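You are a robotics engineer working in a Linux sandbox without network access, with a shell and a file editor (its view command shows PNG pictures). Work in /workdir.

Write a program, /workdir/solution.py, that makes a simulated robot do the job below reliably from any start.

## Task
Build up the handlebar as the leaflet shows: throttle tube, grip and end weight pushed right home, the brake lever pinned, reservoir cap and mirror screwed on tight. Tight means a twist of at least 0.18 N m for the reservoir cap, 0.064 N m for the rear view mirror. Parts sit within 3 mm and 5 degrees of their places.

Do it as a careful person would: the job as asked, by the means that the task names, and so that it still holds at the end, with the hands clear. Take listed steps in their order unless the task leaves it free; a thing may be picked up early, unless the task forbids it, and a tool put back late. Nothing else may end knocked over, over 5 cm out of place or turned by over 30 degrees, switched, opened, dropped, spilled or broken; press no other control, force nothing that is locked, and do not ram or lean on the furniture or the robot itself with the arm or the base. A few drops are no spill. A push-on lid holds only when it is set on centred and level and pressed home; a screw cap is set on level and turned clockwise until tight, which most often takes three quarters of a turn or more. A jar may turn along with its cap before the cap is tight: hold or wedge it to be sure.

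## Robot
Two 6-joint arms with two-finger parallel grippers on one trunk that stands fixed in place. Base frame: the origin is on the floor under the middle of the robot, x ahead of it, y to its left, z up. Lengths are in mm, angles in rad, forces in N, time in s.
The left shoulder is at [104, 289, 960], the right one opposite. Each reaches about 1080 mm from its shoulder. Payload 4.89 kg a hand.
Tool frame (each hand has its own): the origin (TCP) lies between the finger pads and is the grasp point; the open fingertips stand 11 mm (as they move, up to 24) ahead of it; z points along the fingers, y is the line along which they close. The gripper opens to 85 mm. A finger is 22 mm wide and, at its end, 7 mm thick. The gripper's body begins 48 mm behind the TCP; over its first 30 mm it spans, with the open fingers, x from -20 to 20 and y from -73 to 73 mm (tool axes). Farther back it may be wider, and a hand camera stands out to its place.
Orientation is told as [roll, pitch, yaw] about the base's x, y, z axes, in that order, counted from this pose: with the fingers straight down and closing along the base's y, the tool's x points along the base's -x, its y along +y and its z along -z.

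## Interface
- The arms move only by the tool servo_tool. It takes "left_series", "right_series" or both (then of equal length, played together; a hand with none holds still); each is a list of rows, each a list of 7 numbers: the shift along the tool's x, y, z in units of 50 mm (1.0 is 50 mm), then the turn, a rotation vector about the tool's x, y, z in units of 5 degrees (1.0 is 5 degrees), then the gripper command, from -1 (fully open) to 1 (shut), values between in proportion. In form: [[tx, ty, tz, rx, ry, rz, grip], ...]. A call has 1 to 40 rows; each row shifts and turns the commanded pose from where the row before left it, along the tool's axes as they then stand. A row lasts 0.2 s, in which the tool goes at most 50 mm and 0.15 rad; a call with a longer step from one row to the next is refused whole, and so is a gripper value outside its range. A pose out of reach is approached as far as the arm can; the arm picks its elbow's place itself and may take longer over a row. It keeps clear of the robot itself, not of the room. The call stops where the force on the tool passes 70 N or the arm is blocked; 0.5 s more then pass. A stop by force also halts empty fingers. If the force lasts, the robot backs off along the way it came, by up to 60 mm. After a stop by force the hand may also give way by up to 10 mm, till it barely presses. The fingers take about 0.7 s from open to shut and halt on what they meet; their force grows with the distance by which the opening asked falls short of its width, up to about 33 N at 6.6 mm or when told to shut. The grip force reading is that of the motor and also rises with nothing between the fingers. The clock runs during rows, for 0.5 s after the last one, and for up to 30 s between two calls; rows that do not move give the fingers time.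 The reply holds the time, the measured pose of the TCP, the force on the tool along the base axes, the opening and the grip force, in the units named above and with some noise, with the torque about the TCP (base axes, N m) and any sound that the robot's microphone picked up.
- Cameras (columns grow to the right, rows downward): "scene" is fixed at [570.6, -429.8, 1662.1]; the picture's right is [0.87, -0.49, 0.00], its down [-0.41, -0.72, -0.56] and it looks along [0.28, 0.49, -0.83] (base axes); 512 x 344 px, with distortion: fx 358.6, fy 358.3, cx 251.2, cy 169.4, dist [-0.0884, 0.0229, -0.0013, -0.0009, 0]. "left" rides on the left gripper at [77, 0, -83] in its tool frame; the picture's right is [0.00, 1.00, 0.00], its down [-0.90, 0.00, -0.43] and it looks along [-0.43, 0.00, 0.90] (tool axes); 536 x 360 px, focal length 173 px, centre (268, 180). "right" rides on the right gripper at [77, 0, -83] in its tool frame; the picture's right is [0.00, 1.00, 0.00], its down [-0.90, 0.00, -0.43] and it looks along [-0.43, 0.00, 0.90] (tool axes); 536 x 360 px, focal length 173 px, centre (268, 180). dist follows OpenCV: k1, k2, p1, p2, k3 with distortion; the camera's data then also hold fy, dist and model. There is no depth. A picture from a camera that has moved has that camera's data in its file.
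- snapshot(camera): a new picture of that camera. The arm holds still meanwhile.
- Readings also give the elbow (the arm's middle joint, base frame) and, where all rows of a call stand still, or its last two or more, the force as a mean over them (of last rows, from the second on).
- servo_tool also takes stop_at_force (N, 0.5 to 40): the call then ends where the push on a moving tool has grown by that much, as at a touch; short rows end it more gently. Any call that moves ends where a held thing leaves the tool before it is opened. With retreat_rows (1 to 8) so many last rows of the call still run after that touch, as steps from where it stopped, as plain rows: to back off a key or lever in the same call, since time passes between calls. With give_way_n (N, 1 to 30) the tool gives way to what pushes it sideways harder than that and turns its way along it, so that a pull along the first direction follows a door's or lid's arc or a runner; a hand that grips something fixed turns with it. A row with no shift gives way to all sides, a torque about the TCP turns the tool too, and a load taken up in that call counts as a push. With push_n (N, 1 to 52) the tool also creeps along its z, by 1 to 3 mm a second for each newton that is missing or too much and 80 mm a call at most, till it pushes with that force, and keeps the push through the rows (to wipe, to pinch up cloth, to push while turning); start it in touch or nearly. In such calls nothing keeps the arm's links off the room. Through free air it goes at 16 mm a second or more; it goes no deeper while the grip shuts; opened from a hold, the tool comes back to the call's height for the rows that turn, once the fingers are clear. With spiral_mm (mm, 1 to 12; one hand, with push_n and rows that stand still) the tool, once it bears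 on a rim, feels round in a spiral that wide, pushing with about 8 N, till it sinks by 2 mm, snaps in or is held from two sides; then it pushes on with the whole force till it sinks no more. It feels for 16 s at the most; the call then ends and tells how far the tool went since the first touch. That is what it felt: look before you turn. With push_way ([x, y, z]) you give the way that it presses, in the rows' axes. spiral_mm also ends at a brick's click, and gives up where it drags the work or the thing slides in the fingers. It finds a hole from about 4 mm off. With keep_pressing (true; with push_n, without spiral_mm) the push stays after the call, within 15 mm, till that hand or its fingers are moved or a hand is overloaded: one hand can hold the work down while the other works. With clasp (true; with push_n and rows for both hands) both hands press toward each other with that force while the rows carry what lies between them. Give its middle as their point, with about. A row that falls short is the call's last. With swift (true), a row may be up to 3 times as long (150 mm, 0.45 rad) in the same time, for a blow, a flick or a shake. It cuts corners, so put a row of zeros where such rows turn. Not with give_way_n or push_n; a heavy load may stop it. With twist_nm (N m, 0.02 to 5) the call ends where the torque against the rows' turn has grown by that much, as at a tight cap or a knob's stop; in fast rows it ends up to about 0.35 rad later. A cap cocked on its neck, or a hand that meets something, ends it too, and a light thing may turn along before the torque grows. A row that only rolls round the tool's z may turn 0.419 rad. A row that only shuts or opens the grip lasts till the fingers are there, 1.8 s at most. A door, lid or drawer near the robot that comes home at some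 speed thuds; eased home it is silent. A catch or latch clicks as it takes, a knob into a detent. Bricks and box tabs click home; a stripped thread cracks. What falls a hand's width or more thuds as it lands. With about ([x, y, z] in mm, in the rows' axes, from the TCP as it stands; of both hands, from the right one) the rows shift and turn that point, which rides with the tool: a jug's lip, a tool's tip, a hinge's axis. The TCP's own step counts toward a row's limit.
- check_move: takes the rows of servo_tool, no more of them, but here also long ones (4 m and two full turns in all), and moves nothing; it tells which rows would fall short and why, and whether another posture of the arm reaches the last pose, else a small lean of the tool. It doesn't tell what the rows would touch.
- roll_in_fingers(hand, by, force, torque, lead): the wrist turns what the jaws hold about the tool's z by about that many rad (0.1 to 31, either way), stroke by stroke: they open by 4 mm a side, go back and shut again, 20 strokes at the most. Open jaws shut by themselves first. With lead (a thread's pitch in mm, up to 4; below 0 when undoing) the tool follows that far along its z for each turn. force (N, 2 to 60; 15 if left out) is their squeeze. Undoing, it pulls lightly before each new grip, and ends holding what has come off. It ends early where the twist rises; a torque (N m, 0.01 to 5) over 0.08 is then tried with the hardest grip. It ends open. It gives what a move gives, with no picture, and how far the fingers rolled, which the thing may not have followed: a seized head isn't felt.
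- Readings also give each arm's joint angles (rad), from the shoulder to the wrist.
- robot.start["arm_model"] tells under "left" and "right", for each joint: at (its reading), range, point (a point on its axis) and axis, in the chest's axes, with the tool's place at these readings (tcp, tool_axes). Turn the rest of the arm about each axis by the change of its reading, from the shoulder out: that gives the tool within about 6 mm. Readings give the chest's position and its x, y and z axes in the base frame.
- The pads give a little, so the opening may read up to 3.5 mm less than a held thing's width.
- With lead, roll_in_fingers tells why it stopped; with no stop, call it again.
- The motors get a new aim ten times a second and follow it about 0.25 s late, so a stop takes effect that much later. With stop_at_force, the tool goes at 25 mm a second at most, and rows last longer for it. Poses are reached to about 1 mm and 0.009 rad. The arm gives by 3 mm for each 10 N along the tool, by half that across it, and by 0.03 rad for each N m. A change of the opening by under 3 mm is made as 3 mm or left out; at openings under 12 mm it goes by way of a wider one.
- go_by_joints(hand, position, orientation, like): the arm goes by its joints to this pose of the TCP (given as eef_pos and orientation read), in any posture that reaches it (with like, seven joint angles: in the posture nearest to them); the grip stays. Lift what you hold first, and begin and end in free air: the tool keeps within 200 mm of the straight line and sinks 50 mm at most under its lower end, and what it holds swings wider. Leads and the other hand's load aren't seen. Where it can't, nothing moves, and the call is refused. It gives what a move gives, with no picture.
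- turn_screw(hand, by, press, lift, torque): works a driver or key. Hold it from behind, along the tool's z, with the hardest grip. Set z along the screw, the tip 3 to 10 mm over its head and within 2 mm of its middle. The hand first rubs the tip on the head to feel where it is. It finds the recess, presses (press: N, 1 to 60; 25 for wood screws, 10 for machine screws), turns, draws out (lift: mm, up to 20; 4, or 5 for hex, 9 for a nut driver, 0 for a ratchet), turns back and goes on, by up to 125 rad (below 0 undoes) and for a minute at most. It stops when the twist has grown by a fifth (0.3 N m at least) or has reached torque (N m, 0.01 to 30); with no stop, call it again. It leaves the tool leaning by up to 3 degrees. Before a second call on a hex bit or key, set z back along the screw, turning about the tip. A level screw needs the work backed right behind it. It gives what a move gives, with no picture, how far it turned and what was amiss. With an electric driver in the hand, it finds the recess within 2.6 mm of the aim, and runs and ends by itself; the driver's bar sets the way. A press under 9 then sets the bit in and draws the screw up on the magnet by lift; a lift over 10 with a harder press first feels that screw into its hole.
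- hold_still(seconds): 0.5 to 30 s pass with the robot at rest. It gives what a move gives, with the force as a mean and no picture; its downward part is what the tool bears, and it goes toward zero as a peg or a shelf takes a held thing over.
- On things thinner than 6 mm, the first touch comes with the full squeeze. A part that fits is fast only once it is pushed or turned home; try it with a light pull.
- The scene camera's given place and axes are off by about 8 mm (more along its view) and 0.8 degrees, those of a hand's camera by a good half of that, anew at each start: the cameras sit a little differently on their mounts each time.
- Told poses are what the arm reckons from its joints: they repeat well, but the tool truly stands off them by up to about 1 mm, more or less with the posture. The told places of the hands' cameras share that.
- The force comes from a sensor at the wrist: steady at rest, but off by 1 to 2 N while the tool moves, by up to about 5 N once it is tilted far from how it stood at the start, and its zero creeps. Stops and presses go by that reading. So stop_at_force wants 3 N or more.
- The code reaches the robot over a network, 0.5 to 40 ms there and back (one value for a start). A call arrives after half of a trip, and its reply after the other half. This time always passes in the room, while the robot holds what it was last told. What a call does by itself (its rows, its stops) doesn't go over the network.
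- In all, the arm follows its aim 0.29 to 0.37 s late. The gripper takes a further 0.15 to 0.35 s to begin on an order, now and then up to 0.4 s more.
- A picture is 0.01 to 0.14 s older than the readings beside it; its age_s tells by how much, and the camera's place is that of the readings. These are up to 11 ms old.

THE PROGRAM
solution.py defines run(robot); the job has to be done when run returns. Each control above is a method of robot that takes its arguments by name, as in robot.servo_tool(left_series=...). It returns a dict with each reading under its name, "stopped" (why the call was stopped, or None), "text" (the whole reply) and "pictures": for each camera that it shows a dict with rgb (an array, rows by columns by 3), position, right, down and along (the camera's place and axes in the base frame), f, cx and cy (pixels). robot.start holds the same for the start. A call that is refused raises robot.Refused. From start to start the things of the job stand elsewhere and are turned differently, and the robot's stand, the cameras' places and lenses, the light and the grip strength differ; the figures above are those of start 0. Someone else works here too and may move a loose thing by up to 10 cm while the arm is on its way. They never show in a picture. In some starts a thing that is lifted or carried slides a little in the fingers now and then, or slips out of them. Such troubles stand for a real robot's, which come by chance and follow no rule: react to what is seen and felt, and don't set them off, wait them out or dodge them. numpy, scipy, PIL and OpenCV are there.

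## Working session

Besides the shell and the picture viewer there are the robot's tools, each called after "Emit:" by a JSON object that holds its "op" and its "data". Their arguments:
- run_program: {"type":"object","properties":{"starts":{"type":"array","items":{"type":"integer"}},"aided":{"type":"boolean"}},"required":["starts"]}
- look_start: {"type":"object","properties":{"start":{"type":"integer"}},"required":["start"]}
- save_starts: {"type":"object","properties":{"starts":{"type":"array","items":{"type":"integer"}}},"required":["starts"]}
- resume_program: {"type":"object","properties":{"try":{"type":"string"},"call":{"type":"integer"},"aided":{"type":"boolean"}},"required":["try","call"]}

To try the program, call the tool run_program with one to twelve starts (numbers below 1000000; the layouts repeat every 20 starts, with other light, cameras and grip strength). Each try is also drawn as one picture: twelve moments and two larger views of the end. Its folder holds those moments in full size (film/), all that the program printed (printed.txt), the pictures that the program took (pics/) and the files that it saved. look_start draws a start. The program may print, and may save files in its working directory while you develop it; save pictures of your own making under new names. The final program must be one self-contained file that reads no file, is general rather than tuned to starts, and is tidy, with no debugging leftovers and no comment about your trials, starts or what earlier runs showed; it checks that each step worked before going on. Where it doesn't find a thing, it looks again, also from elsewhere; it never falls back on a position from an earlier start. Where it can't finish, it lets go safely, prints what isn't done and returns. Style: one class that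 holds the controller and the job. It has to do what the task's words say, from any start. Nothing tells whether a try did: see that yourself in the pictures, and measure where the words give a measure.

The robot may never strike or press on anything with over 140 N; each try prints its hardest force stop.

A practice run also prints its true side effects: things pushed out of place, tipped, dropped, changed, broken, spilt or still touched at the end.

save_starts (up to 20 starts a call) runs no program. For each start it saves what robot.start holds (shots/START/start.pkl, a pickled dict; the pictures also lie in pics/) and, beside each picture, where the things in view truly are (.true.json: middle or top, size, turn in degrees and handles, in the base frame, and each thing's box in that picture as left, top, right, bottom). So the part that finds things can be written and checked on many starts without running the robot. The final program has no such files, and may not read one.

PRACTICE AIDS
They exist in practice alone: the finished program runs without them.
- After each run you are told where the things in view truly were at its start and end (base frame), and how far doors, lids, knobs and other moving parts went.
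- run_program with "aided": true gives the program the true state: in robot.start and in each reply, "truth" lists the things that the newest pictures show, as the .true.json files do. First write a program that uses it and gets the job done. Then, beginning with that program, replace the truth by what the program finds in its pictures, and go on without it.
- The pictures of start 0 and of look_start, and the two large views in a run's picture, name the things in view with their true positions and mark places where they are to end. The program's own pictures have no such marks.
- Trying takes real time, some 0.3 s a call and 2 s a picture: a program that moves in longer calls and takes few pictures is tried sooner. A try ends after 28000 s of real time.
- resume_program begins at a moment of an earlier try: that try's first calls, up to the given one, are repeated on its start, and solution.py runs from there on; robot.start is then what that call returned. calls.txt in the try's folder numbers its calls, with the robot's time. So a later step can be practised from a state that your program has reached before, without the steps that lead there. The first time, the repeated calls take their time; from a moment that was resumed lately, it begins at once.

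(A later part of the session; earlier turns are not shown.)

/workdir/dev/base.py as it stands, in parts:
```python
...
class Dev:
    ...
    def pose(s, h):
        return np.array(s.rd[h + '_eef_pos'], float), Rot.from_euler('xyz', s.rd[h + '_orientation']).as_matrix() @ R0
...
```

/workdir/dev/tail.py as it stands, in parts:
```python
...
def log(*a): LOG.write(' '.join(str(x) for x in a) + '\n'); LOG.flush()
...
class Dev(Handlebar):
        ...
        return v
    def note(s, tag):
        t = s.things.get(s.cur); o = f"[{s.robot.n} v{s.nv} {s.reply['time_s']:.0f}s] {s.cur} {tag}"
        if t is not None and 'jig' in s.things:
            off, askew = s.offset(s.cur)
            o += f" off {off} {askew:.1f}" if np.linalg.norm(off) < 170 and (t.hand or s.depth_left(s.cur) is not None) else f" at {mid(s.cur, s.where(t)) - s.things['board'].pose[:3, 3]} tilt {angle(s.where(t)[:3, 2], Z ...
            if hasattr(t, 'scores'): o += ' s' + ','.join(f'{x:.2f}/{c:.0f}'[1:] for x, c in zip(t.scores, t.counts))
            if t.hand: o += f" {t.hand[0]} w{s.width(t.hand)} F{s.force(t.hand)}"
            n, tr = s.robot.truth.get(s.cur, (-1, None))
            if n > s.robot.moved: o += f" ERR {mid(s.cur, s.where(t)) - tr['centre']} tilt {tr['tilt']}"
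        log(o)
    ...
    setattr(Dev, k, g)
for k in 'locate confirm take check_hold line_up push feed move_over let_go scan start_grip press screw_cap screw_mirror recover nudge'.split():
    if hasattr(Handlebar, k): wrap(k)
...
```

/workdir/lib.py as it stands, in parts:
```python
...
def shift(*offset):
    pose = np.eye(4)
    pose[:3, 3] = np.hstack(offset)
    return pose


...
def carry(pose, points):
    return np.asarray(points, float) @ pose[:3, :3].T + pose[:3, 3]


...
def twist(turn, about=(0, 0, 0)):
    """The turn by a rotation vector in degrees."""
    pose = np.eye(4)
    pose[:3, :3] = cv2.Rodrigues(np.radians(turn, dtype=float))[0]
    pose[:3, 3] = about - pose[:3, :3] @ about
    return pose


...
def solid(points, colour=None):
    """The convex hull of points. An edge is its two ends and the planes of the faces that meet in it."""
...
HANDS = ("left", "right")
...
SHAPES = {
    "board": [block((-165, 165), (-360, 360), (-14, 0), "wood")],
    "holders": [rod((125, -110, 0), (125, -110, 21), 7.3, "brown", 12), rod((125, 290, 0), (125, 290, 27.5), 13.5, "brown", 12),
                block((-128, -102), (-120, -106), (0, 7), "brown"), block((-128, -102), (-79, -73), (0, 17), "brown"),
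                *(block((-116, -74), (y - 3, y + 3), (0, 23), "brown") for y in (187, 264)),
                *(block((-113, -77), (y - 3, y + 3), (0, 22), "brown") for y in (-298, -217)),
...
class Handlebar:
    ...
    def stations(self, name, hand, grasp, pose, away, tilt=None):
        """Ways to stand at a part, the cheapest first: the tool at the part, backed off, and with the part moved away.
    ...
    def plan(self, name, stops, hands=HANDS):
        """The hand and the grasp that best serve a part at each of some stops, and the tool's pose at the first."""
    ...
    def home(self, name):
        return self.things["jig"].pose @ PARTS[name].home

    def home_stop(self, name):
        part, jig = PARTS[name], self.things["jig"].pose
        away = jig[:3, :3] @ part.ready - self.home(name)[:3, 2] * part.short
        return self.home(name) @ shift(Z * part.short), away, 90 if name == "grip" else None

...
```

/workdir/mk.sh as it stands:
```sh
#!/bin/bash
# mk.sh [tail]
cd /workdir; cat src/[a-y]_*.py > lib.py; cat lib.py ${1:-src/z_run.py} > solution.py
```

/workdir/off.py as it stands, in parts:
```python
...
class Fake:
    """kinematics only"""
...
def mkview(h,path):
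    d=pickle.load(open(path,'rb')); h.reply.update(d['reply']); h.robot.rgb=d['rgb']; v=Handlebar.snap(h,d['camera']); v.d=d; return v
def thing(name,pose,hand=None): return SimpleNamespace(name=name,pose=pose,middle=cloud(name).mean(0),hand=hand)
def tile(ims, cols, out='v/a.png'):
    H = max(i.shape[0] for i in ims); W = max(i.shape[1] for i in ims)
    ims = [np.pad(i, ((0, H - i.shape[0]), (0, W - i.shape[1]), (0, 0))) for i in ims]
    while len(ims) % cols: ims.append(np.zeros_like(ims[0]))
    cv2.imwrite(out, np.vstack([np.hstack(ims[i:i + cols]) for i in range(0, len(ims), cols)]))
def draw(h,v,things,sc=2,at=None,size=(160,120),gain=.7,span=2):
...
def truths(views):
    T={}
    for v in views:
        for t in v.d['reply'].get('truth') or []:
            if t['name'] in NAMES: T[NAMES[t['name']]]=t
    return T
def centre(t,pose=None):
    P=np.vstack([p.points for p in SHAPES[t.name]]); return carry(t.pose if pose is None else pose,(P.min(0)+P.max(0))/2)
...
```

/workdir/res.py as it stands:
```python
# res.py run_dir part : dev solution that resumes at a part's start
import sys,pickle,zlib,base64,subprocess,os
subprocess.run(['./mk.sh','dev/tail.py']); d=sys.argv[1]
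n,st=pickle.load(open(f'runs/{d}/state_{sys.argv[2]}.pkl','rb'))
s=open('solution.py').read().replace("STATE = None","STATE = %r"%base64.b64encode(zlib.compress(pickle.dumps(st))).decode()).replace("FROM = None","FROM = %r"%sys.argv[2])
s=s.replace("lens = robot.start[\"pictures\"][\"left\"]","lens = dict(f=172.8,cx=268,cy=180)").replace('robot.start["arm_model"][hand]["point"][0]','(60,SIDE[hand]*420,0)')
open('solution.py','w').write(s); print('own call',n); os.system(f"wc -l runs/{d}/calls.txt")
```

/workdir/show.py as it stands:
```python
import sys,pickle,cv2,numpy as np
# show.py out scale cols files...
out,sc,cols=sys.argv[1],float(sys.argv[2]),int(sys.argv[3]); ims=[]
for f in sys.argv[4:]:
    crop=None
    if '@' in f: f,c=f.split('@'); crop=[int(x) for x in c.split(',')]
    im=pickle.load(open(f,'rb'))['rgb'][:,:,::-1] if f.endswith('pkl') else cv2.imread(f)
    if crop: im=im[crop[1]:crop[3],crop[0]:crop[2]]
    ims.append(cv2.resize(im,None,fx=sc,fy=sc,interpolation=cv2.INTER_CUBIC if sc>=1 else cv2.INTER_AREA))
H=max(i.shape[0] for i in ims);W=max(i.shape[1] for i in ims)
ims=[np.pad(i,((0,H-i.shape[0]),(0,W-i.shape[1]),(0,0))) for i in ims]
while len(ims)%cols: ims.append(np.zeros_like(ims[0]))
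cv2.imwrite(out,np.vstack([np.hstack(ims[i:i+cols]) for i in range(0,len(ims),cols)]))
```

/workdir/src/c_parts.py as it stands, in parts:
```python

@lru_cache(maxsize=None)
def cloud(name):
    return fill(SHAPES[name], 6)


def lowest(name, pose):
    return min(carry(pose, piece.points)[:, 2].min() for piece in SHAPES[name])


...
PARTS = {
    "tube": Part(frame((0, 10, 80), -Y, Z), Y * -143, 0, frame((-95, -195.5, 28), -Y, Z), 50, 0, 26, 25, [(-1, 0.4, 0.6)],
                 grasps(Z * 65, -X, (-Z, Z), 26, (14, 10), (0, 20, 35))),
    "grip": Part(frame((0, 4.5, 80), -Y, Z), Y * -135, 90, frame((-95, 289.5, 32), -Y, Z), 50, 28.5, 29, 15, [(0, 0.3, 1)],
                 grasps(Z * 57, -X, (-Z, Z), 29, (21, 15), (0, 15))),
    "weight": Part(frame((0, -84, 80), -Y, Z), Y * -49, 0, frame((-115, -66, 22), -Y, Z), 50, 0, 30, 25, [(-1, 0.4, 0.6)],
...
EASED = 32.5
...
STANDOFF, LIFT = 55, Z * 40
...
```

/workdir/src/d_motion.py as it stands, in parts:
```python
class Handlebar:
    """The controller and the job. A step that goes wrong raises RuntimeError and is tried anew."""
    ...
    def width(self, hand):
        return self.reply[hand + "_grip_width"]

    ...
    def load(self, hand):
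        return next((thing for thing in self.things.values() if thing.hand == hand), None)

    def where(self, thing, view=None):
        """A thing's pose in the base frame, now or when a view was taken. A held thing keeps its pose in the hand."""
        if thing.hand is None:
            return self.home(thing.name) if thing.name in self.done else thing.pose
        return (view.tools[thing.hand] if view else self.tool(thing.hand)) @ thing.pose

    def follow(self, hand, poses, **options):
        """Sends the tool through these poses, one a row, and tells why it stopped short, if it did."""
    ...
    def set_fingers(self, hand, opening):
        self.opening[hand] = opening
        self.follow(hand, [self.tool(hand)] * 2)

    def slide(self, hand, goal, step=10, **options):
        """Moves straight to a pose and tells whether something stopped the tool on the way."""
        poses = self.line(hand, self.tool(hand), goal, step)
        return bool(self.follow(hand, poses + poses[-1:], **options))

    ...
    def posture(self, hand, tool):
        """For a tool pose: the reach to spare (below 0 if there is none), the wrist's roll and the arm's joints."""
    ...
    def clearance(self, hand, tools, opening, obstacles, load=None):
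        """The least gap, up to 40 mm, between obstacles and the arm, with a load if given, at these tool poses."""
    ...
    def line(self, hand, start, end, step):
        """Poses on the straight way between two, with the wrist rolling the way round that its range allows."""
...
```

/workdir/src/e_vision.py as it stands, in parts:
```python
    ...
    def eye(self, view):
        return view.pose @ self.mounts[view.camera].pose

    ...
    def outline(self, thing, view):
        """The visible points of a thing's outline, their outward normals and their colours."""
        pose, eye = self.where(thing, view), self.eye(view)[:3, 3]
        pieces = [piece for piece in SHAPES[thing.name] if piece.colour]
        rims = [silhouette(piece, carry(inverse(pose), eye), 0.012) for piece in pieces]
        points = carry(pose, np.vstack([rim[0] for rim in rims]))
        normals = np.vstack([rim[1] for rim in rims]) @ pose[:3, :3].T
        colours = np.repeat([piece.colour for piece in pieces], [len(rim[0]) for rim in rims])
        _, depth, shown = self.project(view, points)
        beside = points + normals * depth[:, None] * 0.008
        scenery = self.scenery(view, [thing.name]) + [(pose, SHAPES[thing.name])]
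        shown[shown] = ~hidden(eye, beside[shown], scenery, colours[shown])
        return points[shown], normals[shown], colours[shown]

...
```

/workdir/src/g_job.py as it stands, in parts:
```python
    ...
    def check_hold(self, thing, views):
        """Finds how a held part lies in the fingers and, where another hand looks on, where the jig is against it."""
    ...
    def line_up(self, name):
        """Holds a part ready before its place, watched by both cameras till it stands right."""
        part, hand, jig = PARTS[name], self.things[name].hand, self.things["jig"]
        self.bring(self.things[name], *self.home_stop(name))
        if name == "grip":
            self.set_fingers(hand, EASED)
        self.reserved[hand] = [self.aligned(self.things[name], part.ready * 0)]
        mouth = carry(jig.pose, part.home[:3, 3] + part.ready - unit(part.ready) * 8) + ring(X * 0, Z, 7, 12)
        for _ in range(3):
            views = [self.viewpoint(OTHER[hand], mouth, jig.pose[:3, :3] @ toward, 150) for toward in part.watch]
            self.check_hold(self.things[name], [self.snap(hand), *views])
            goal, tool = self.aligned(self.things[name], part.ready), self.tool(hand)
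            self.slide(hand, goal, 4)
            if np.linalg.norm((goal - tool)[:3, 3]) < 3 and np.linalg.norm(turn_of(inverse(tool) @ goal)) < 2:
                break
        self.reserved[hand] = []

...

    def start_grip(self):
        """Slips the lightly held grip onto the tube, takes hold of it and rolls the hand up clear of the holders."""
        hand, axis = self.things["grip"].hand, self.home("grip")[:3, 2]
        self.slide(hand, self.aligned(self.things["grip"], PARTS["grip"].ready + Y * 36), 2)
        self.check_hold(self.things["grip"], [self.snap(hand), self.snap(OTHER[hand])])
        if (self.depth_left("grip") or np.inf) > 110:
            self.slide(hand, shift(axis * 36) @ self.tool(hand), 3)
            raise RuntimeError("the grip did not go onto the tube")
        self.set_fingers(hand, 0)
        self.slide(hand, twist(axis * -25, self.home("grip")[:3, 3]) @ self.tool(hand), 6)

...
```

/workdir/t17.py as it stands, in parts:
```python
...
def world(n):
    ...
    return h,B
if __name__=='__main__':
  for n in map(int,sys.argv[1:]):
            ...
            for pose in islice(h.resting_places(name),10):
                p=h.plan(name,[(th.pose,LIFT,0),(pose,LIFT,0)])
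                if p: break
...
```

Emit:
{"op": "resume_program", "data": {"try": "031_start9", "call": 58, "aided": true}}

```text
start 9: the program ran to its end; ended at 301 s after 70 calls; force stops 0; side effects: none; picture: runs/032_start9/film.png
truly, at the start (base frame, mm): throttle tube middle [709.0, -288.0, 782.0], turned -39.0 degrees; rubber grip middle [709.0, 200.0, 786.0], turned -119.0 degrees; bar end weight middle [689.0, -126.0, 776.0], turned -93.0 degrees; brake lever middle [911.0, -265.0, 770.0], turned -90.0 degrees; pivot pin middle [974.0, -115.0, 756.0], turned -118.0 degrees; rubber diaphragm middle [777.0, 249.0, 760.0], turned -164.0 degrees; diaphragm plate middle [813.0, 320.0, 759.0], turned 178.0 degrees; reservoir cap middle [869.0, 195.0, 763.0], turned -90.0 degrees; rear view mirror middle [929.0, 265.0, 835.0], turned -90.0 degrees
truly, at the end (base frame, mm): throttle tube middle [804.0, -83.0, 833.0], turned 0.0 degrees; rubber grip middle [709.0, 200.0, 786.0], turned -125.0 degrees; bar end weight middle [689.0, -126.0, 776.0], turned -93.0 degrees; brake lever middle [911.0, -265.0, 770.0], turned -90.0 degrees; pivot pin middle [974.0, -115.0, 756.0], turned -118.0 degrees; rubber diaphragm middle [777.0, 249.0, 760.0], turned -164.0 degrees; diaphragm plate middle [813.0, 320.0, 759.0], turned 178.0 degrees; reservoir cap middle [869.0, 195.0, 763.0], turned -90.0 degrees; rear view mirror middle [929.0, 265.0, 835.0], turned -90.0 degrees; handlebar middle [819.0, -4.0, 812.0], turned -90.0 degrees; handlebar board middle [804.0, -30.0, 761.0], turned -90.0 degrees
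Trying anew: no hand can take the grip as it lies.
Trying anew: no hand can take the grip as it lies.
Trying anew: no hand can take the grip as it lies.
Trying anew: no hand can take the grip as it lies.
Trying anew: no hand can take the grip as it lies.
Trying anew: no hand can take the grip as it lies.
Trying anew: no hand can take the grip as it lies.
Trying anew: no hand can take the grip as it lies.
Trying anew: no hand can take the grip as it lies.
Trying anew: no hand can take the grip as it lies.
CRASH                                ~~~~~^^^^^^
  File "solution.py", line 1312, in build
    try: return super().build(name)
                ~~~~~~~~~~~~~^^^^^^
  File "solution.py", line 1261, in build
    raise RuntimeError(f"the {name} is not in its place")
RuntimeError: the grip is not in its place
```

```bash
cd /workdir; cat > t18.py <<'E'
import sys; argv=sys.argv; sys.argv=['x']; exec(open('t17.py').read().split("if __name__")[0])
n=int(argv[1]); name=argv[2]; h,B=world(n)
for k in list(PARTS)[:list(PARTS).index(name)]: h.things[k].pose=h.home(k)
part=PARTS[name]
for lab,stop in (('pick',(h.things[name].pose,LIFT)),('home',h.home_stop(name))):
  for hand in HANDS:
    for gi,(c,g) in enumerate(part.grasps):
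        st=h.stations(name,hand,g,*stop)
        for cost,(tool,backed,away) in st[:1]:
            legs=[([tool,*h.line(hand,tool,backed,12)],part.opening),([tool,*h.line(hand,tool,away,25)],part.width)]
            gaps={k:round(min(h.clearance(hand,p,o,[(h.where(t),SHAPES[k])]) for p,o in legs),1) for k,t in h.things.items() if k!=name}
            print(lab,hand,gi,len(st),round(cost),tool[:3,2].round(1),{k:float(v) for k,v in gaps.items() if v<4})
E
timeout 200 python3 t18.py 9 grip | grep -v ^pick | head -30
```

```text
home left 0 1 16 [ 1.  -0.3 -0. ] {'board': -52.0, 'bench': -64.0, 'holders': -5.2, 'weight': -11.9}
home left 3 1 11 [ 1.  -0.3 -0. ] {'board': -52.0, 'bench': -64.0, 'holders': 0.4, 'weight': -10.4}
home left 8 1 16 [ 1.  -0.3 -0. ] {'board': -52.0, 'bench': -64.0, 'holders': -5.2, 'weight': -11.9}
home left 11 1 11 [ 1.  -0.3 -0. ] {'board': -52.0, 'bench': -64.0, 'holders': 0.4, 'weight': -10.4}
home right 0 1 8 [ 1.  -0.3 -0. ] {'board': -28.3, 'bench': -64.0, 'weight': -11.9}
home right 1 1 8 [ 1.  0. -0.] {'board': -7.7, 'bench': -57.7, 'weight': 1.2}
home right 2 1 8 [ 1.   0.3 -0. ] {'board': -0.1, 'bench': -50.1, 'holders': 1.7}
home right 3 1 8 [ 1.  -0.3 -0. ] {'board': -23.3, 'bench': -64.0, 'weight': -10.4}
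home right 4 1 8 [ 1.  0. -0.] {'board': -2.0, 'bench': -52.0, 'weight': 1.3}
home right 5 1 8 [ 1.   0.3 -0. ] {'bench': -44.1, 'holders': -0.4}
home right 6 1 8 [ 1.   0.3 -0. ] {'board': -0.1, 'bench': -50.1, 'holders': 1.7}
home right 7 1 8 [ 1.  0. -0.] {'board': -7.7, 'bench': -57.7, 'weight': 1.2}
home right 8 1 8 [ 1.  -0.3 -0. ] {'board': -28.3, 'bench': -64.0, 'weight': -11.9}
home right 9 1 8 [ 1.   0.3 -0. ] {'bench': -44.1, 'holders': 0.1}
home right 10 1 8 [ 1.  0. -0.] {'board': -2.0, 'bench': -52.0, 'weight': 1.3}
home right 11 1 8 [ 1.  -0.3 -0. ] {'board': -23.3, 'bench': -64.0, 'weight': -10.4}
```

```bash
cd /workdir; cat > ed.py <<'E'
def sub(p,a,b):
    p=p if '/' in p else [f for f in __import__('glob').glob('src/'+p+'_*.py')][0]
    s=open(p).read(); assert s.count(a)==1,(p,s.count(a),a); open(p,'w').write(s.replace(a,b))
def between(p,a,b,new):
    p=p if '/' in p else [f for f in __import__('glob').glob('src/'+p+'_*.py')][0]
    s=open(p).read(); i=s.index(a); j=s.index(b,i) if b else len(s); open(p,'w').write(s[:i]+new+s[j:])
E
python3 - <<'E'
from ed import *
sub('f','90 if name == "grip" else None','70 if name == "grip" else None')
sub('c','Y * -135, 90, frame','Y * -135, 0, frame')
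sub('g','''            self.set_fingers(hand, EASED)
''','''            self.ease_grip()
''')
sub('g','''    def start_grip(self):''','''    def ease_grip(self):
        """Lets the grip spring back to round while the fingers are level, so that it cannot roll off them."""
        hand, axis = self.things["grip"].hand, self.home("grip")[:3, 2]
        tool, middle = self.tool(hand), self.where(self.things["grip"])[:3, 3]
        self.slide(hand, shift(-70, 0, 30) @ twist(axis * 20, middle) @ tool, 8)
        self.set_fingers(hand, EASED)
        self.follow(hand, [self.tool(hand)] * 10)
        self.slide(hand, twist(axis * 5, middle) @ tool, 5)

    def start_grip(self):''')
sub('g','twist(axis * -25, self','twist(axis * -15, self')
sub('dev/tail.py','start_grip press','ease_grip start_grip press')
E
timeout 100 python3 t17.py 9; python3 res.py 031_start9 grip
```

```text
79 runs/031_start9/calls.txt
own call 58Traceback (most recent call last):
  File "/workdir/t17.py", line 24, in <module>
    t0=time.time(); th=h.things[name]; p=h.direct_plan(name,th.pose); tag=''
                                         ^^^^^^^^^^^^^
AttributeError: 'Handlebar' object has no attribute 'direct_plan'
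```

Emit:
{"op": "resume_program", "data": {"try": "031_start9", "call": 58, "aided": true}}

```text
start 9: the program ran to its end; ended at 197 s after 24 calls; force stops 0; side effects: bar grip is still touched; picture: runs/033_start9/film.png
truly, at the start (base frame, mm): throttle tube middle [709.0, -288.0, 782.0], turned -39.0 degrees; rubber grip middle [709.0, 200.0, 786.0], turned -119.0 degrees; bar end weight middle [689.0, -126.0, 776.0], turned -93.0 degrees; brake lever middle [911.0, -265.0, 770.0], turned -90.0 degrees; pivot pin middle [974.0, -115.0, 756.0], turned -118.0 degrees; rubber diaphragm middle [777.0, 249.0, 760.0], turned -164.0 degrees; diaphragm plate middle [813.0, 320.0, 759.0], turned 178.0 degrees; reservoir cap middle [869.0, 195.0, 763.0], turned -90.0 degrees; rear view mirror middle [929.0, 265.0, 835.0], turned -90.0 degrees
truly, at the end (base frame, mm): throttle tube middle [804.0, -83.0, 833.0], turned 0.0 degrees; rubber grip middle [764.0, -215.0, 865.0], turned -2.0 degrees; bar end weight middle [689.0, -126.0, 776.0], turned -98.0 degrees; brake lever middle [911.0, -265.0, 770.0], turned -90.0 degrees; pivot pin middle [974.0, -115.0, 756.0], turned -118.0 degrees; rubber diaphragm middle [777.0, 249.0, 760.0], turned -164.0 degrees; diaphragm plate middle [813.0, 320.0, 759.0], turned 178.0 degrees; reservoir cap middle [869.0, 195.0, 763.0], turned -90.0 degrees; rear view mirror middle [929.0, 265.0, 835.0], turned -90.0 degrees; handlebar board middle [804.0, -30.0, 761.0], turned -90.0 degrees; handlebar middle [819.0, -4.0, 812.0], turned -90.0 degrees; handlebar leaflet middle [1142.0, 18.0, 873.0], turned -79.0 degrees
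CRASH als)
                                     ~~~~~~~~~~^^^^^^^^^^^^
  File "solution.py", line 423, in where
    return self.home(thing.name) if thing.name in self.done else thing.pose
                                    ^^^^^^^^^^
AttributeError: 'types.SimpleNamespace' object has no attribute 'name'
```

```bash
cd /workdir; python3 - <<'E'
from ed import *
sub('d','''            return self.home(thing.name) if thing.name in self.done else thing.pose''','''            return self.home(thing.name) if getattr(thing, "name", None) in self.done else thing.pose''')
sub('./t17.py','h.direct_plan(name,th.pose)','h.plan(name,[(th.pose,LIFT),h.home_stop(name)])')
sub('./t17.py','[(th.pose,LIFT,0),(pose,LIFT,0)]','[(th.pose,LIFT),(pose,LIFT)]')
E
cat > lg.sh <<'E'
#!/bin/bash
# lg.sh run [grep]
cd /workdir; for d in runs/$1*; do echo "# $d"; grep -v '^  \|scan True\|confirm at\|^Traceback' $d/log.txt | grep -E "${2:-.}" | sed -E 's/ +/ /g; s/\[ /[/g; s/\. / /g; s/\.\]/]/g' | cut -c1-${3:-170}; done
E
chmod +x lg.sh; ./lg.sh 033; python3 res.py 031_start9 grip
```

```text
# runs/033_start9
[5 v2 157s] grip locate at [-95.3 230.4 32.1] tilt 90 s.66/128,.71/118 ERR [-0.1 0.1 -0.2] tilt 90
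[13 v5 172s] grip take at [-95.1 230 32.3] tilt 90 s.66/130,.68/121,.72/155,.67/177,.62/172 l w28.8 F[0.6 0.5 0.6]
[15 v6 174s] grip check_hold at [-95.3 227 55.4] tilt 92 s.65/125 l w28.8 F[0.1 0.2 -0.7] ERR [0.9 -3.3 -15.9] tilt 90
[21 v6 193s] grip ease_grip off [27.8 29.5 133.1] 0.4 s.65/125 l w32.9 F[1.6 -0.7 -0.1]
== grip cpu 5
AttributeError: 'types.SimpleNamespace' object has no attribute 'name'
79 runs/031_start9/calls.txt
own call 58
```

Emit:
{"op": "resume_program", "data": {"try": "031_start9", "call": 58, "aided": true}}

```text
start 9: the program ran to its end; ended at 382 s after 96 calls; force stops 0; side effects: none; picture: runs/034_start9/film.png
truly, at the start (base frame, mm): throttle tube middle [709.0, -288.0, 782.0], turned -39.0 degrees; rubber grip middle [709.0, 200.0, 786.0], turned -119.0 degrees; bar end weight middle [689.0, -126.0, 776.0], turned -93.0 degrees; brake lever middle [911.0, -265.0, 770.0], turned -90.0 degrees; pivot pin middle [974.0, -115.0, 756.0], turned -118.0 degrees; rubber diaphragm middle [777.0, 249.0, 760.0], turned -164.0 degrees; diaphragm plate middle [813.0, 320.0, 759.0], turned 178.0 degrees; reservoir cap middle [869.0, 195.0, 763.0], turned -90.0 degrees; rear view mirror middle [929.0, 265.0, 835.0], turned -90.0 degrees
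truly, at the end (base frame, mm): throttle tube middle [804.0, -83.0, 833.0], turned 1.0 degrees; rubber grip middle [736.0, 93.0, 773.0], turned -179.0 degrees; bar end weight middle [690.0, -126.0, 776.0], turned -105.0 degrees; brake lever middle [911.0, -265.0, 770.0], turned -90.0 degrees; pivot pin middle [974.0, -115.0, 756.0], turned -118.0 degrees; rubber diaphragm middle [777.0, 249.0, 760.0], turned -164.0 degrees; diaphragm plate middle [813.0, 320.0, 759.0], turned 178.0 degrees; reservoir cap middle [869.0, 195.0, 763.0], turned -90.0 degrees; rear view mirror middle [929.0, 265.0, 835.0], turned -90.0 degrees; handlebar middle [819.0, -4.0, 812.0], turned -90.0 degrees; handlebar board middle [804.0, -30.0, 761.0], turned -90.0 degrees; handlebar leaflet middle [1142.0, 18.0, 873.0], turned -79.0 degrees
Trying anew: the grip is not in the left hand.
Trying anew: no hand can take the grip as it lies.
Trying anew: no hand can take the grip as it lies.
Trying anew: no hand can take the grip as it lies.
Trying anew: no hand can take the grip as it lies.
Trying anew: no hand can take the grip as it lies.
Trying anew: no hand can take the grip as it lies.
Trying anew: no hand can take the grip as it lies.
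Trying anew: no hand can take the grip as it lies.
Trying anew: no hand can take the grip as it lies.
CRASH                                ~~~~~^^^^^^
  File "solution.py", line 1321, in build
    try: return super().build(name)
                ~~~~~~~~~~~~~^^^^^^
  File "solution.py", line 1270, in build
    raise RuntimeError(f"the {name} is not in its place")
RuntimeError: the grip is not in its place
```

```bash
cd /workdir; ./lg.sh 034 | head -12; python3 show.py v/a.png 1 3 runs/034_start9/v00{5,6,7,8,9}.pkl runs/034_start9/v010.pkl; python3 - <<'E'
import pickle
for i in range(5,11):
    d=pickle.load(open(f'/workdir/runs/034_start9/v{i:03d}.pkl','rb')); r=d['reply']
    print(i,r['left_eef_pos'],r['left_orientation'],r['left_grip_width'],r['left_finger_force'],[(t['centre'],t['tilt'],t['size']) for t in r['truth'] if 'grip' in t['name']])
E
sed -n '59,90p' runs/034_start9/calls.txt | tr '\n' ';'
```

```text
# runs/034_start9
[5 v2 157s] grip locate at [-95.3 230.4 32.1] tilt 90 s.65/127,.72/120 ERR [-0.1 0.1 -0.2] tilt 90
[13 v5 172s] grip take at [-94.5 230.1 32.3] tilt 90 s.66/130,.68/122,.69/153,.68/177,.64/171 l w28.8 F[0.2 0 1.6]
[15 v6 175s] grip check_hold at [-95.3 226.7 55.8] tilt 92 s.67/126 l w28.8 F[0.4 0.1 -1 ] ERR [-0.1 -3.5 -15.5] tilt 90
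[21 v6 193s] grip ease_grip off [33.1 30.1 134.4] 1.0 s.67/126 l w33.1 F[1.6 -0.7 0.3]
[24 v8 196s] grip check_hold FAILED the grip is not in the left hand off [32.7 35 134.9] 0.5 s.37/133,.06/194 l w33.1 F[1.4 -0.4 0.1] ERR [9.2 -2.9 -4.2] tilt 89
[24 v8 196s] grip line_up FAILED the grip is not in the left hand off [32.7 35 134.9] 0.5 s.37/133,.06/194 l w33.1 F[1.4 -0.4 0.1] ERR [9.2 -2.9 -4.2] tilt 89
[26 v8 210s] grip push False at [-94.8 230 28.7] tilt 90 s.37/133,.06/194 l w32.4 F[0.3 0 0.5]
[28 v8 213s] grip let_go at [-94.8 230 28.7] tilt 90 s.37/133,.06/194
[29 v8 215s] grip let_go at [-94.8 230 28.7] tilt 90 s.37/133,.06/194
[29 v8 215s] grip recover at [-94.8 230 28.7] tilt 90 s.37/133,.06/194
[38 v12 235s] grip locate at [-68.7 123.2 19.2] tilt 92 s.70/141,.69/79 ERR [-0.4 -0.1 -0.1] tilt 92
5 [709.0, 202.2, 787.4] [-0.002, 0.005, -1.569] 50.4 0.1 [([709.0, 200.0, 786.0], 90, [44.0, 44.0, 119.0])]
6 [708.9, 202.1, 827.4] [-0.002, 0.005, -1.562] 28.8 1.0 [([709.0, 200.0, 825.0], 90, [44.0, 44.0, 119.0])]
7 [756.4, -213.0, 871.0] [1.408, -0.021, -1.604] 33.1 1.0 [([762.0, -215.0, 871.0], 89, [44.0, 44.0, 119.0])]
8 [756.4, -213.0, 871.0] [1.408, -0.021, -1.604] 33.1 1.0 [([762.0, -215.0, 871.0], 89, [44.0, 44.0, 119.0])]
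9 [694.6, 172.1, 892.7] [0.345, -0.545, -0.188] 50.4 0.2 [([736.0, 93.0, 773.0], 92, [44.0, 44.0, 119.0])]
10 [774.1, 273.6, 849.8] [-0.787, 0.099, -0.096] 50.4 0.0 [([736.0, 93.0, 773.0], 92, [44.0, 44.0, 119.0])]
59 150.7 s servo_tool;60 153.9 s servo_tool;61 153.9 s snapshot;62 157.3 s servo_tool;63 157.3 s snapshot;64 161.7 s servo_tool;65 165.4 s servo_tool;66 165.5 s snapshot;67 168.3 s servo_tool;68 168.3 s snapshot;69 170.0 s servo_tool;70 170.0 s snapshot;71 171.9 s servo_tool;72 174.6 s servo_tool;73 174.6 s snapshot;74 184.3 s servo_tool;75 185.2 s servo_tool;76 186.9 s servo_tool;77 188.0 s servo_tool;78 190.7 s servo_tool;79 192.6 s servo_tool;80 196.3 s servo_tool;81 196.3 s snapshot;82 196.3 s snapshot;83 205.7 s servo_tool;84 209.6 s servo_tool;85 211.1 s servo_tool;86 213.0 s servo_tool;87 214.9 s servo_tool;88 218.5 s servo_tool;89 222.2 s servo_tool;90 222.2 s snapshot;
```

View /workdir/v/a.png

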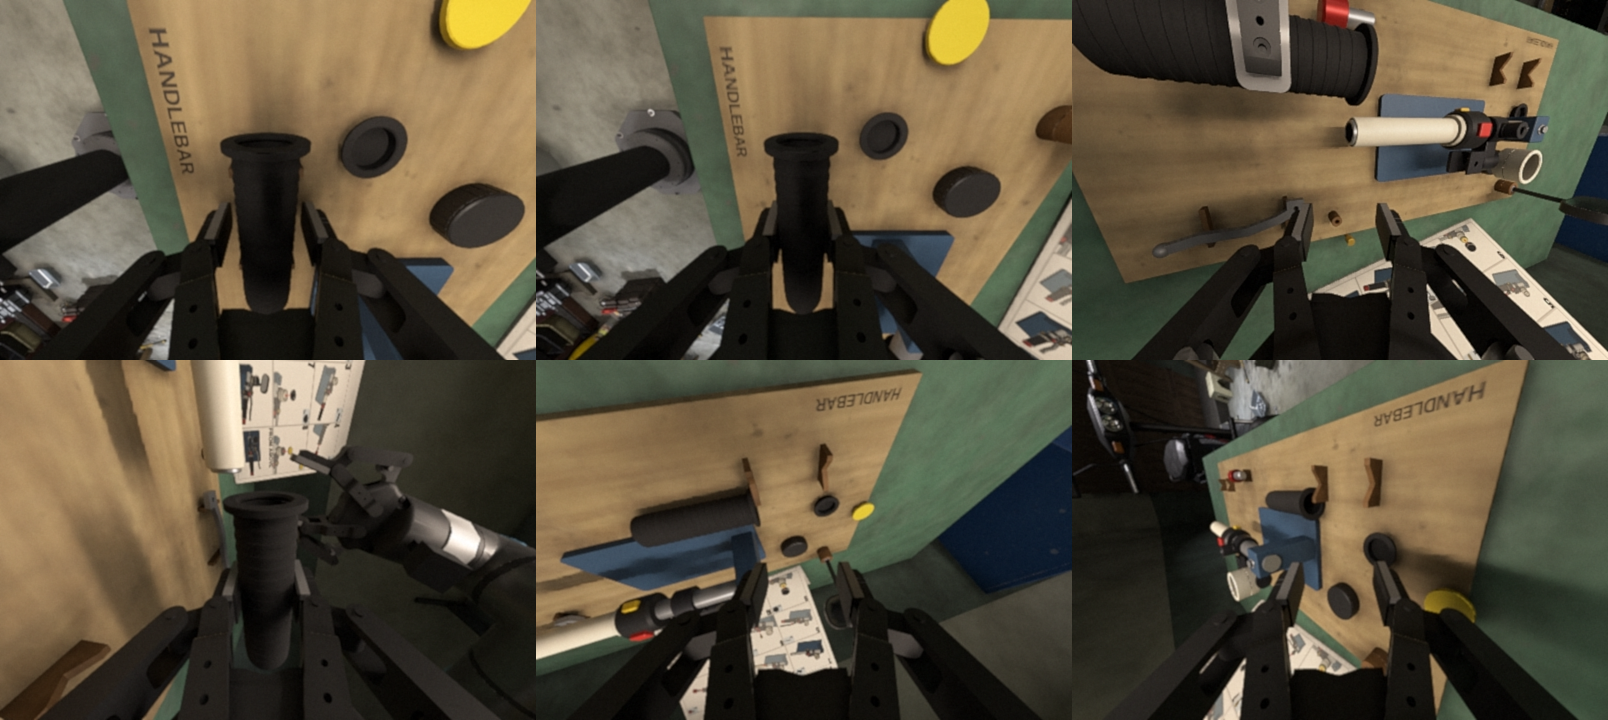

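```bash
cd /workdir; python3 - <<'E'
from ed import *
sub('c','''def lowest(name, pose):''','''@lru_cache(maxsize=None)
def squashed_grip(width):
    """The rubber grip's solids when fingers that close along its y press it oval."""
    share = min(width / 35, 1)
    return [solid(piece.points * (1.7 - 0.7 * share, share, 1), piece.colour) for piece in SHAPES["grip"]]


def lowest(name, pose):''')
sub('e','''        pieces = [piece for piece in SHAPES[thing.name] if piece.colour]
''','''        shape = squashed_grip(self.width(thing.hand)) if thing.name == "grip" and thing.hand else SHAPES[thing.name]
        pieces = [piece for piece in shape if piece.colour]
''')
sub('e','+ [(pose, SHAPES[thing.name])]','+ [(pose, shape)]')
sub('dev/tail.py','''    def note(s, tag):''','''    def follow(s, hand, poses, **k):
        r = super().follow(hand, poses, **k); t = s.reply.get('text', '')
        if (r and 'by as much as was asked' not in r and 'grew by the amount' not in r) or 'reach' in t or 'sound' in t or 'short' in t: log(f'[{s.robot.n}] STOP', hand, r, '|', [l for l in t.split('\\n') if 'reach' in l or 'sound' in l or 'short' in l])
        return r
    def note(s, tag):''')
E
python3 - <<'E'
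import pickle
d=pickle.load(open(f'/workdir/runs/034_start9/v007.pkl','rb')); print({k:v for k,v in d['reply'].items() if k!='truth'})
E
cat > t19.py <<'E'
exec(open('off.py').read())
def load(run,i,n=9):
    h=Handlebar(Fake(n)); d=pickle.load(open(f'runs/{run}/v{i:03d}.pkl','rb')); st=d['state']
    h.things={k:SimpleNamespace(**t) for k,t in st['things'].items()}; h.wood=st['wood']; h.opening=st['opening']; vars(h).update(st.get('extra',{}))
    for k,p in st['mounts'].items(): h.mounts[k].pose=p
    return h,mkview(h,f'runs/{run}/v{i:03d}.pkl')
def V(h,run,i): return mkview(h,f'runs/{run}/v{i:03d}.pkl')
E
cat > t20.py <<'E'
exec(open('t19.py').read())
R='034_start9'; h,v=load(R,6); t=h.things['grip']; h.check_hold(t,[v]); t=h.things['grip']
print(centre(t,h.where(t))-truths([v])['grip']['centre'],t.scores); ims=[draw(h,v,[t],3,carry(h.where(t),t.middle),(160,240))]
v7=V(h,R,7); v8=V(h,R,8); h.check_hold(t,[v8]); t=h.things['grip']; print(centre(t,h.where(t))-truths([v8])['grip']['centre'],t.scores)
h.check_hold(t,[v8,v7]); t=h.things['grip']; print(centre(t,h.where(t))-truths([v8])['grip']['centre'],t.scores)
ims+=[draw(h,v8,[t],3,carry(h.where(t),t.middle),(160,240)),draw(h,v7,[t],2)]; tile(ims,3)
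E
python3 t20.py
```

```text
{'stopped': None, 'time_s': 196.3, 'left_eef_pos': [756.4, -213.0, 871.0], 'left_orientation': [1.408, -0.021, -1.604], 'left_contact_force': [1.4, -0.4, 0.1], 'left_mean force': [1.55, -0.49, 0.23], 'left_moment': [-0.1, 0.2, 0.16], 'left_grip_width': 33.1, 'left_finger_force': 1.0, 'left_joint angles': [0.764, 1.393, 0.0, 0.782, 3.531, 2.286, -1.407], 'left_elbow': [357.1, 125.9, 1034.9], 'right_eef_pos': [868.2, -172.8, 887.2], 'right_orientation': [0.351, 0.134, 0.044], 'right_contact_force': [0.1, 1.7, 0.3], 'right_mean force': [0.56, 2.1, 0.98], 'right_moment': [-0.25, 0.0, 0.03], 'right_grip_width': 49.9, 'right_finger_force': 0.1, 'right_joint angles': [0.037, 1.014, 0.0, 0.707, 1.585, 1.222, -0.007], 'right_elbow': [419.9, -400.1, 1185.1], "right joints allow a turn about the tool's z of": [2.967, -2.967], 'chest position': [0.2, -0.2, 959.9], 'chest axes': [[1.0, 0.0001, 0.0], [-0.0001, 1.0, 0.0], [0.0, 0.0, 1.0]], "left joints allow a turn about the tool's z of": [1.571, -4.363], 'the left forearm leant on something, up to 70 N': '', 'hardest press of base, trunk or arm so far': '61 N', 'stops so far': 2, 'stopped in row 6 (left hand)': 'the arm was blocked (forearm on something outside); the commanded pose is now the measured one', 'the left forearm leant on something, up to 21 N': '', 'the left forearm leant on something, up to 60 N': '', 'stopped in row 3 (left hand)': 'the arm was blocked (forearm on something outside); the commanded pose is now the measured one'}
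[ 0.02 -0.25  1.18] [0.69]
[-5.15  0.64  0.33] [0.51]
[-1.28 -0.23 -1.03] [0.42 0.53]
```

View /workdir/v/a.png

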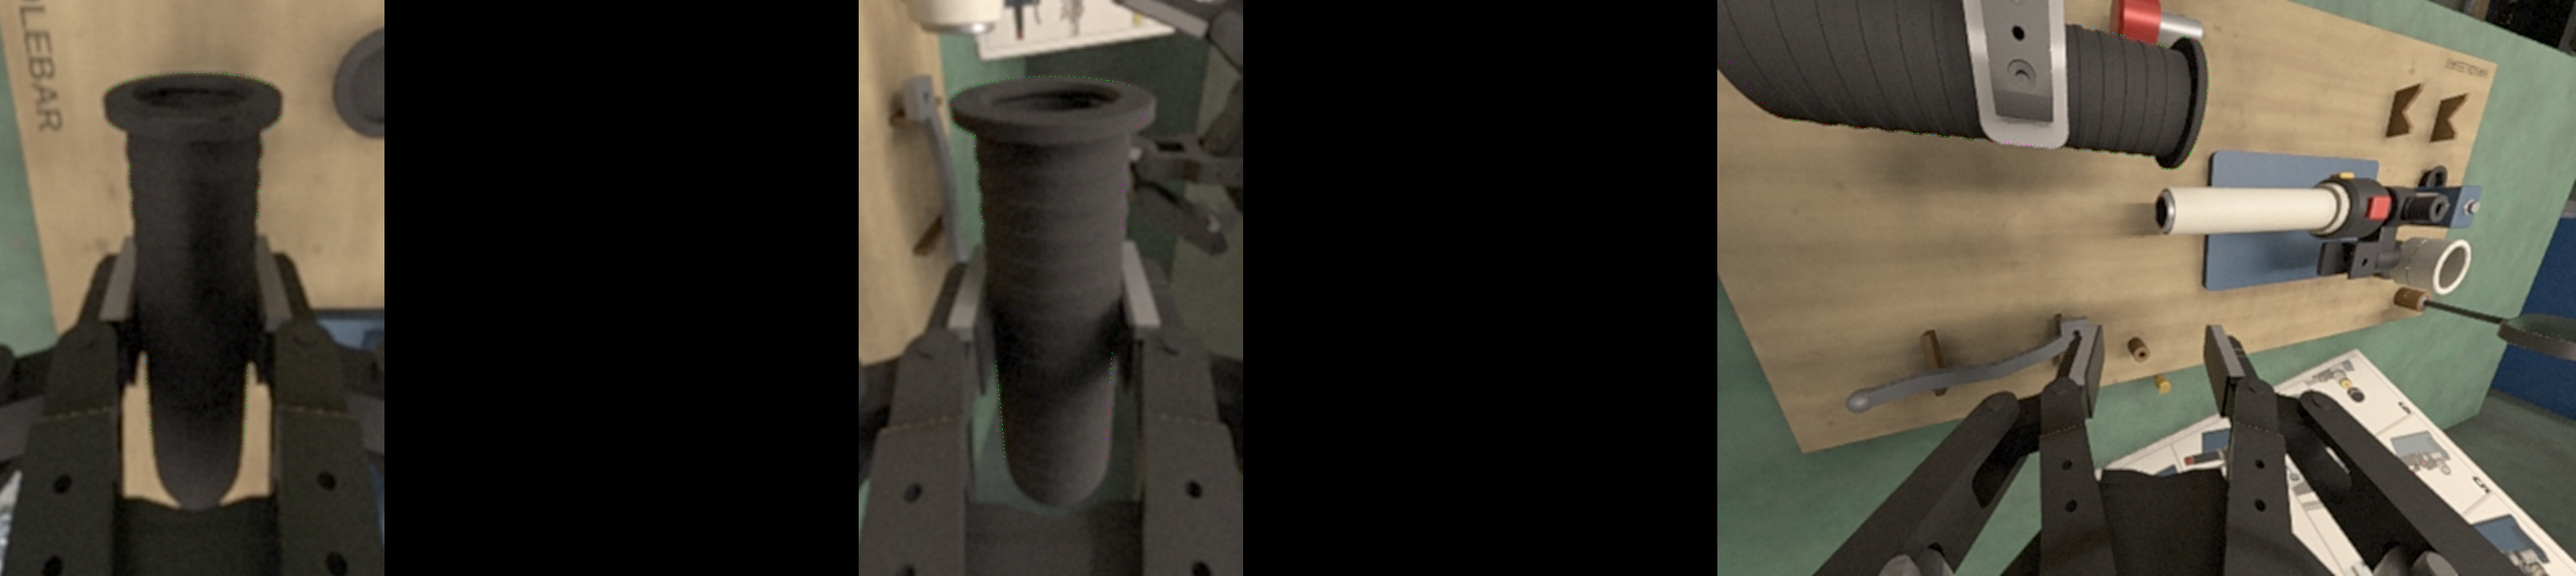

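```bash
cd /workdir; cat > t21.py <<'E'
exec(open('t19.py').read())
R='034_start9'; h,v=load(R,7); B=h.things['board'].pose[:3,3]
T=h.tool('left'); print(h.posture('left',T)[2]-B); print(np.array(h.reply['left_elbow'])-B)
for k in ('board','bench'): print(k,h.clearance('left',[T],33,[(h.things[k].pose,SHAPES[k])]))
m=h.robot.start['arm_model']['left']; q=np.array(h.reply['left_joint angles'])-m['at']; M=np.eye(4)
for p,a,d in zip(m['point'],m['axis'],q):
    print((carry(M,p)+h.reply['chest position']-B).round(),(M[:3,:3]@a).round(2)); M=M@twist(np.degrees(d)*np.array(a),np.array(p,float))
E
python3 t21.py; ls runs/034_start9/film
```

```text
[[-230.25 -176.05  147.29]
 [-286.46 -173.99  156.53]
 [-301.97 -159.13   58.86]
 [-209.27  -62.37   58.86]
 [-442.26  160.82  281.49]
 [-534.96   64.05  281.49]]
[-447.12  156.16  281.21]
board 0.7811227502718339
bench 14.742575196418557
[-744.  450.  206.] [ 0.  0. -1.]
[-839.  350.  206.] [0.69 0.72 0.  ]
[-839.  350.  206.] [0. 0. 0.]
[-447.  156.  281.] [ 0.69  0.72 -0.  ]
[-214.  -68.   59.] [-0.69 -0.72  0.  ]
[-302. -159.   59.] [ 0.15 -0.15  0.98]
[-188. -178.  140.] [-0.99  0.04  0.16]
00_144s.png
01_165s.png
02_175s.png
03_196s.png
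04_210s.png
05_235s.png
06_250s.png
07_279s.png
08_296s.png
09_332s.png
10_350s.png
11_382s.png
```

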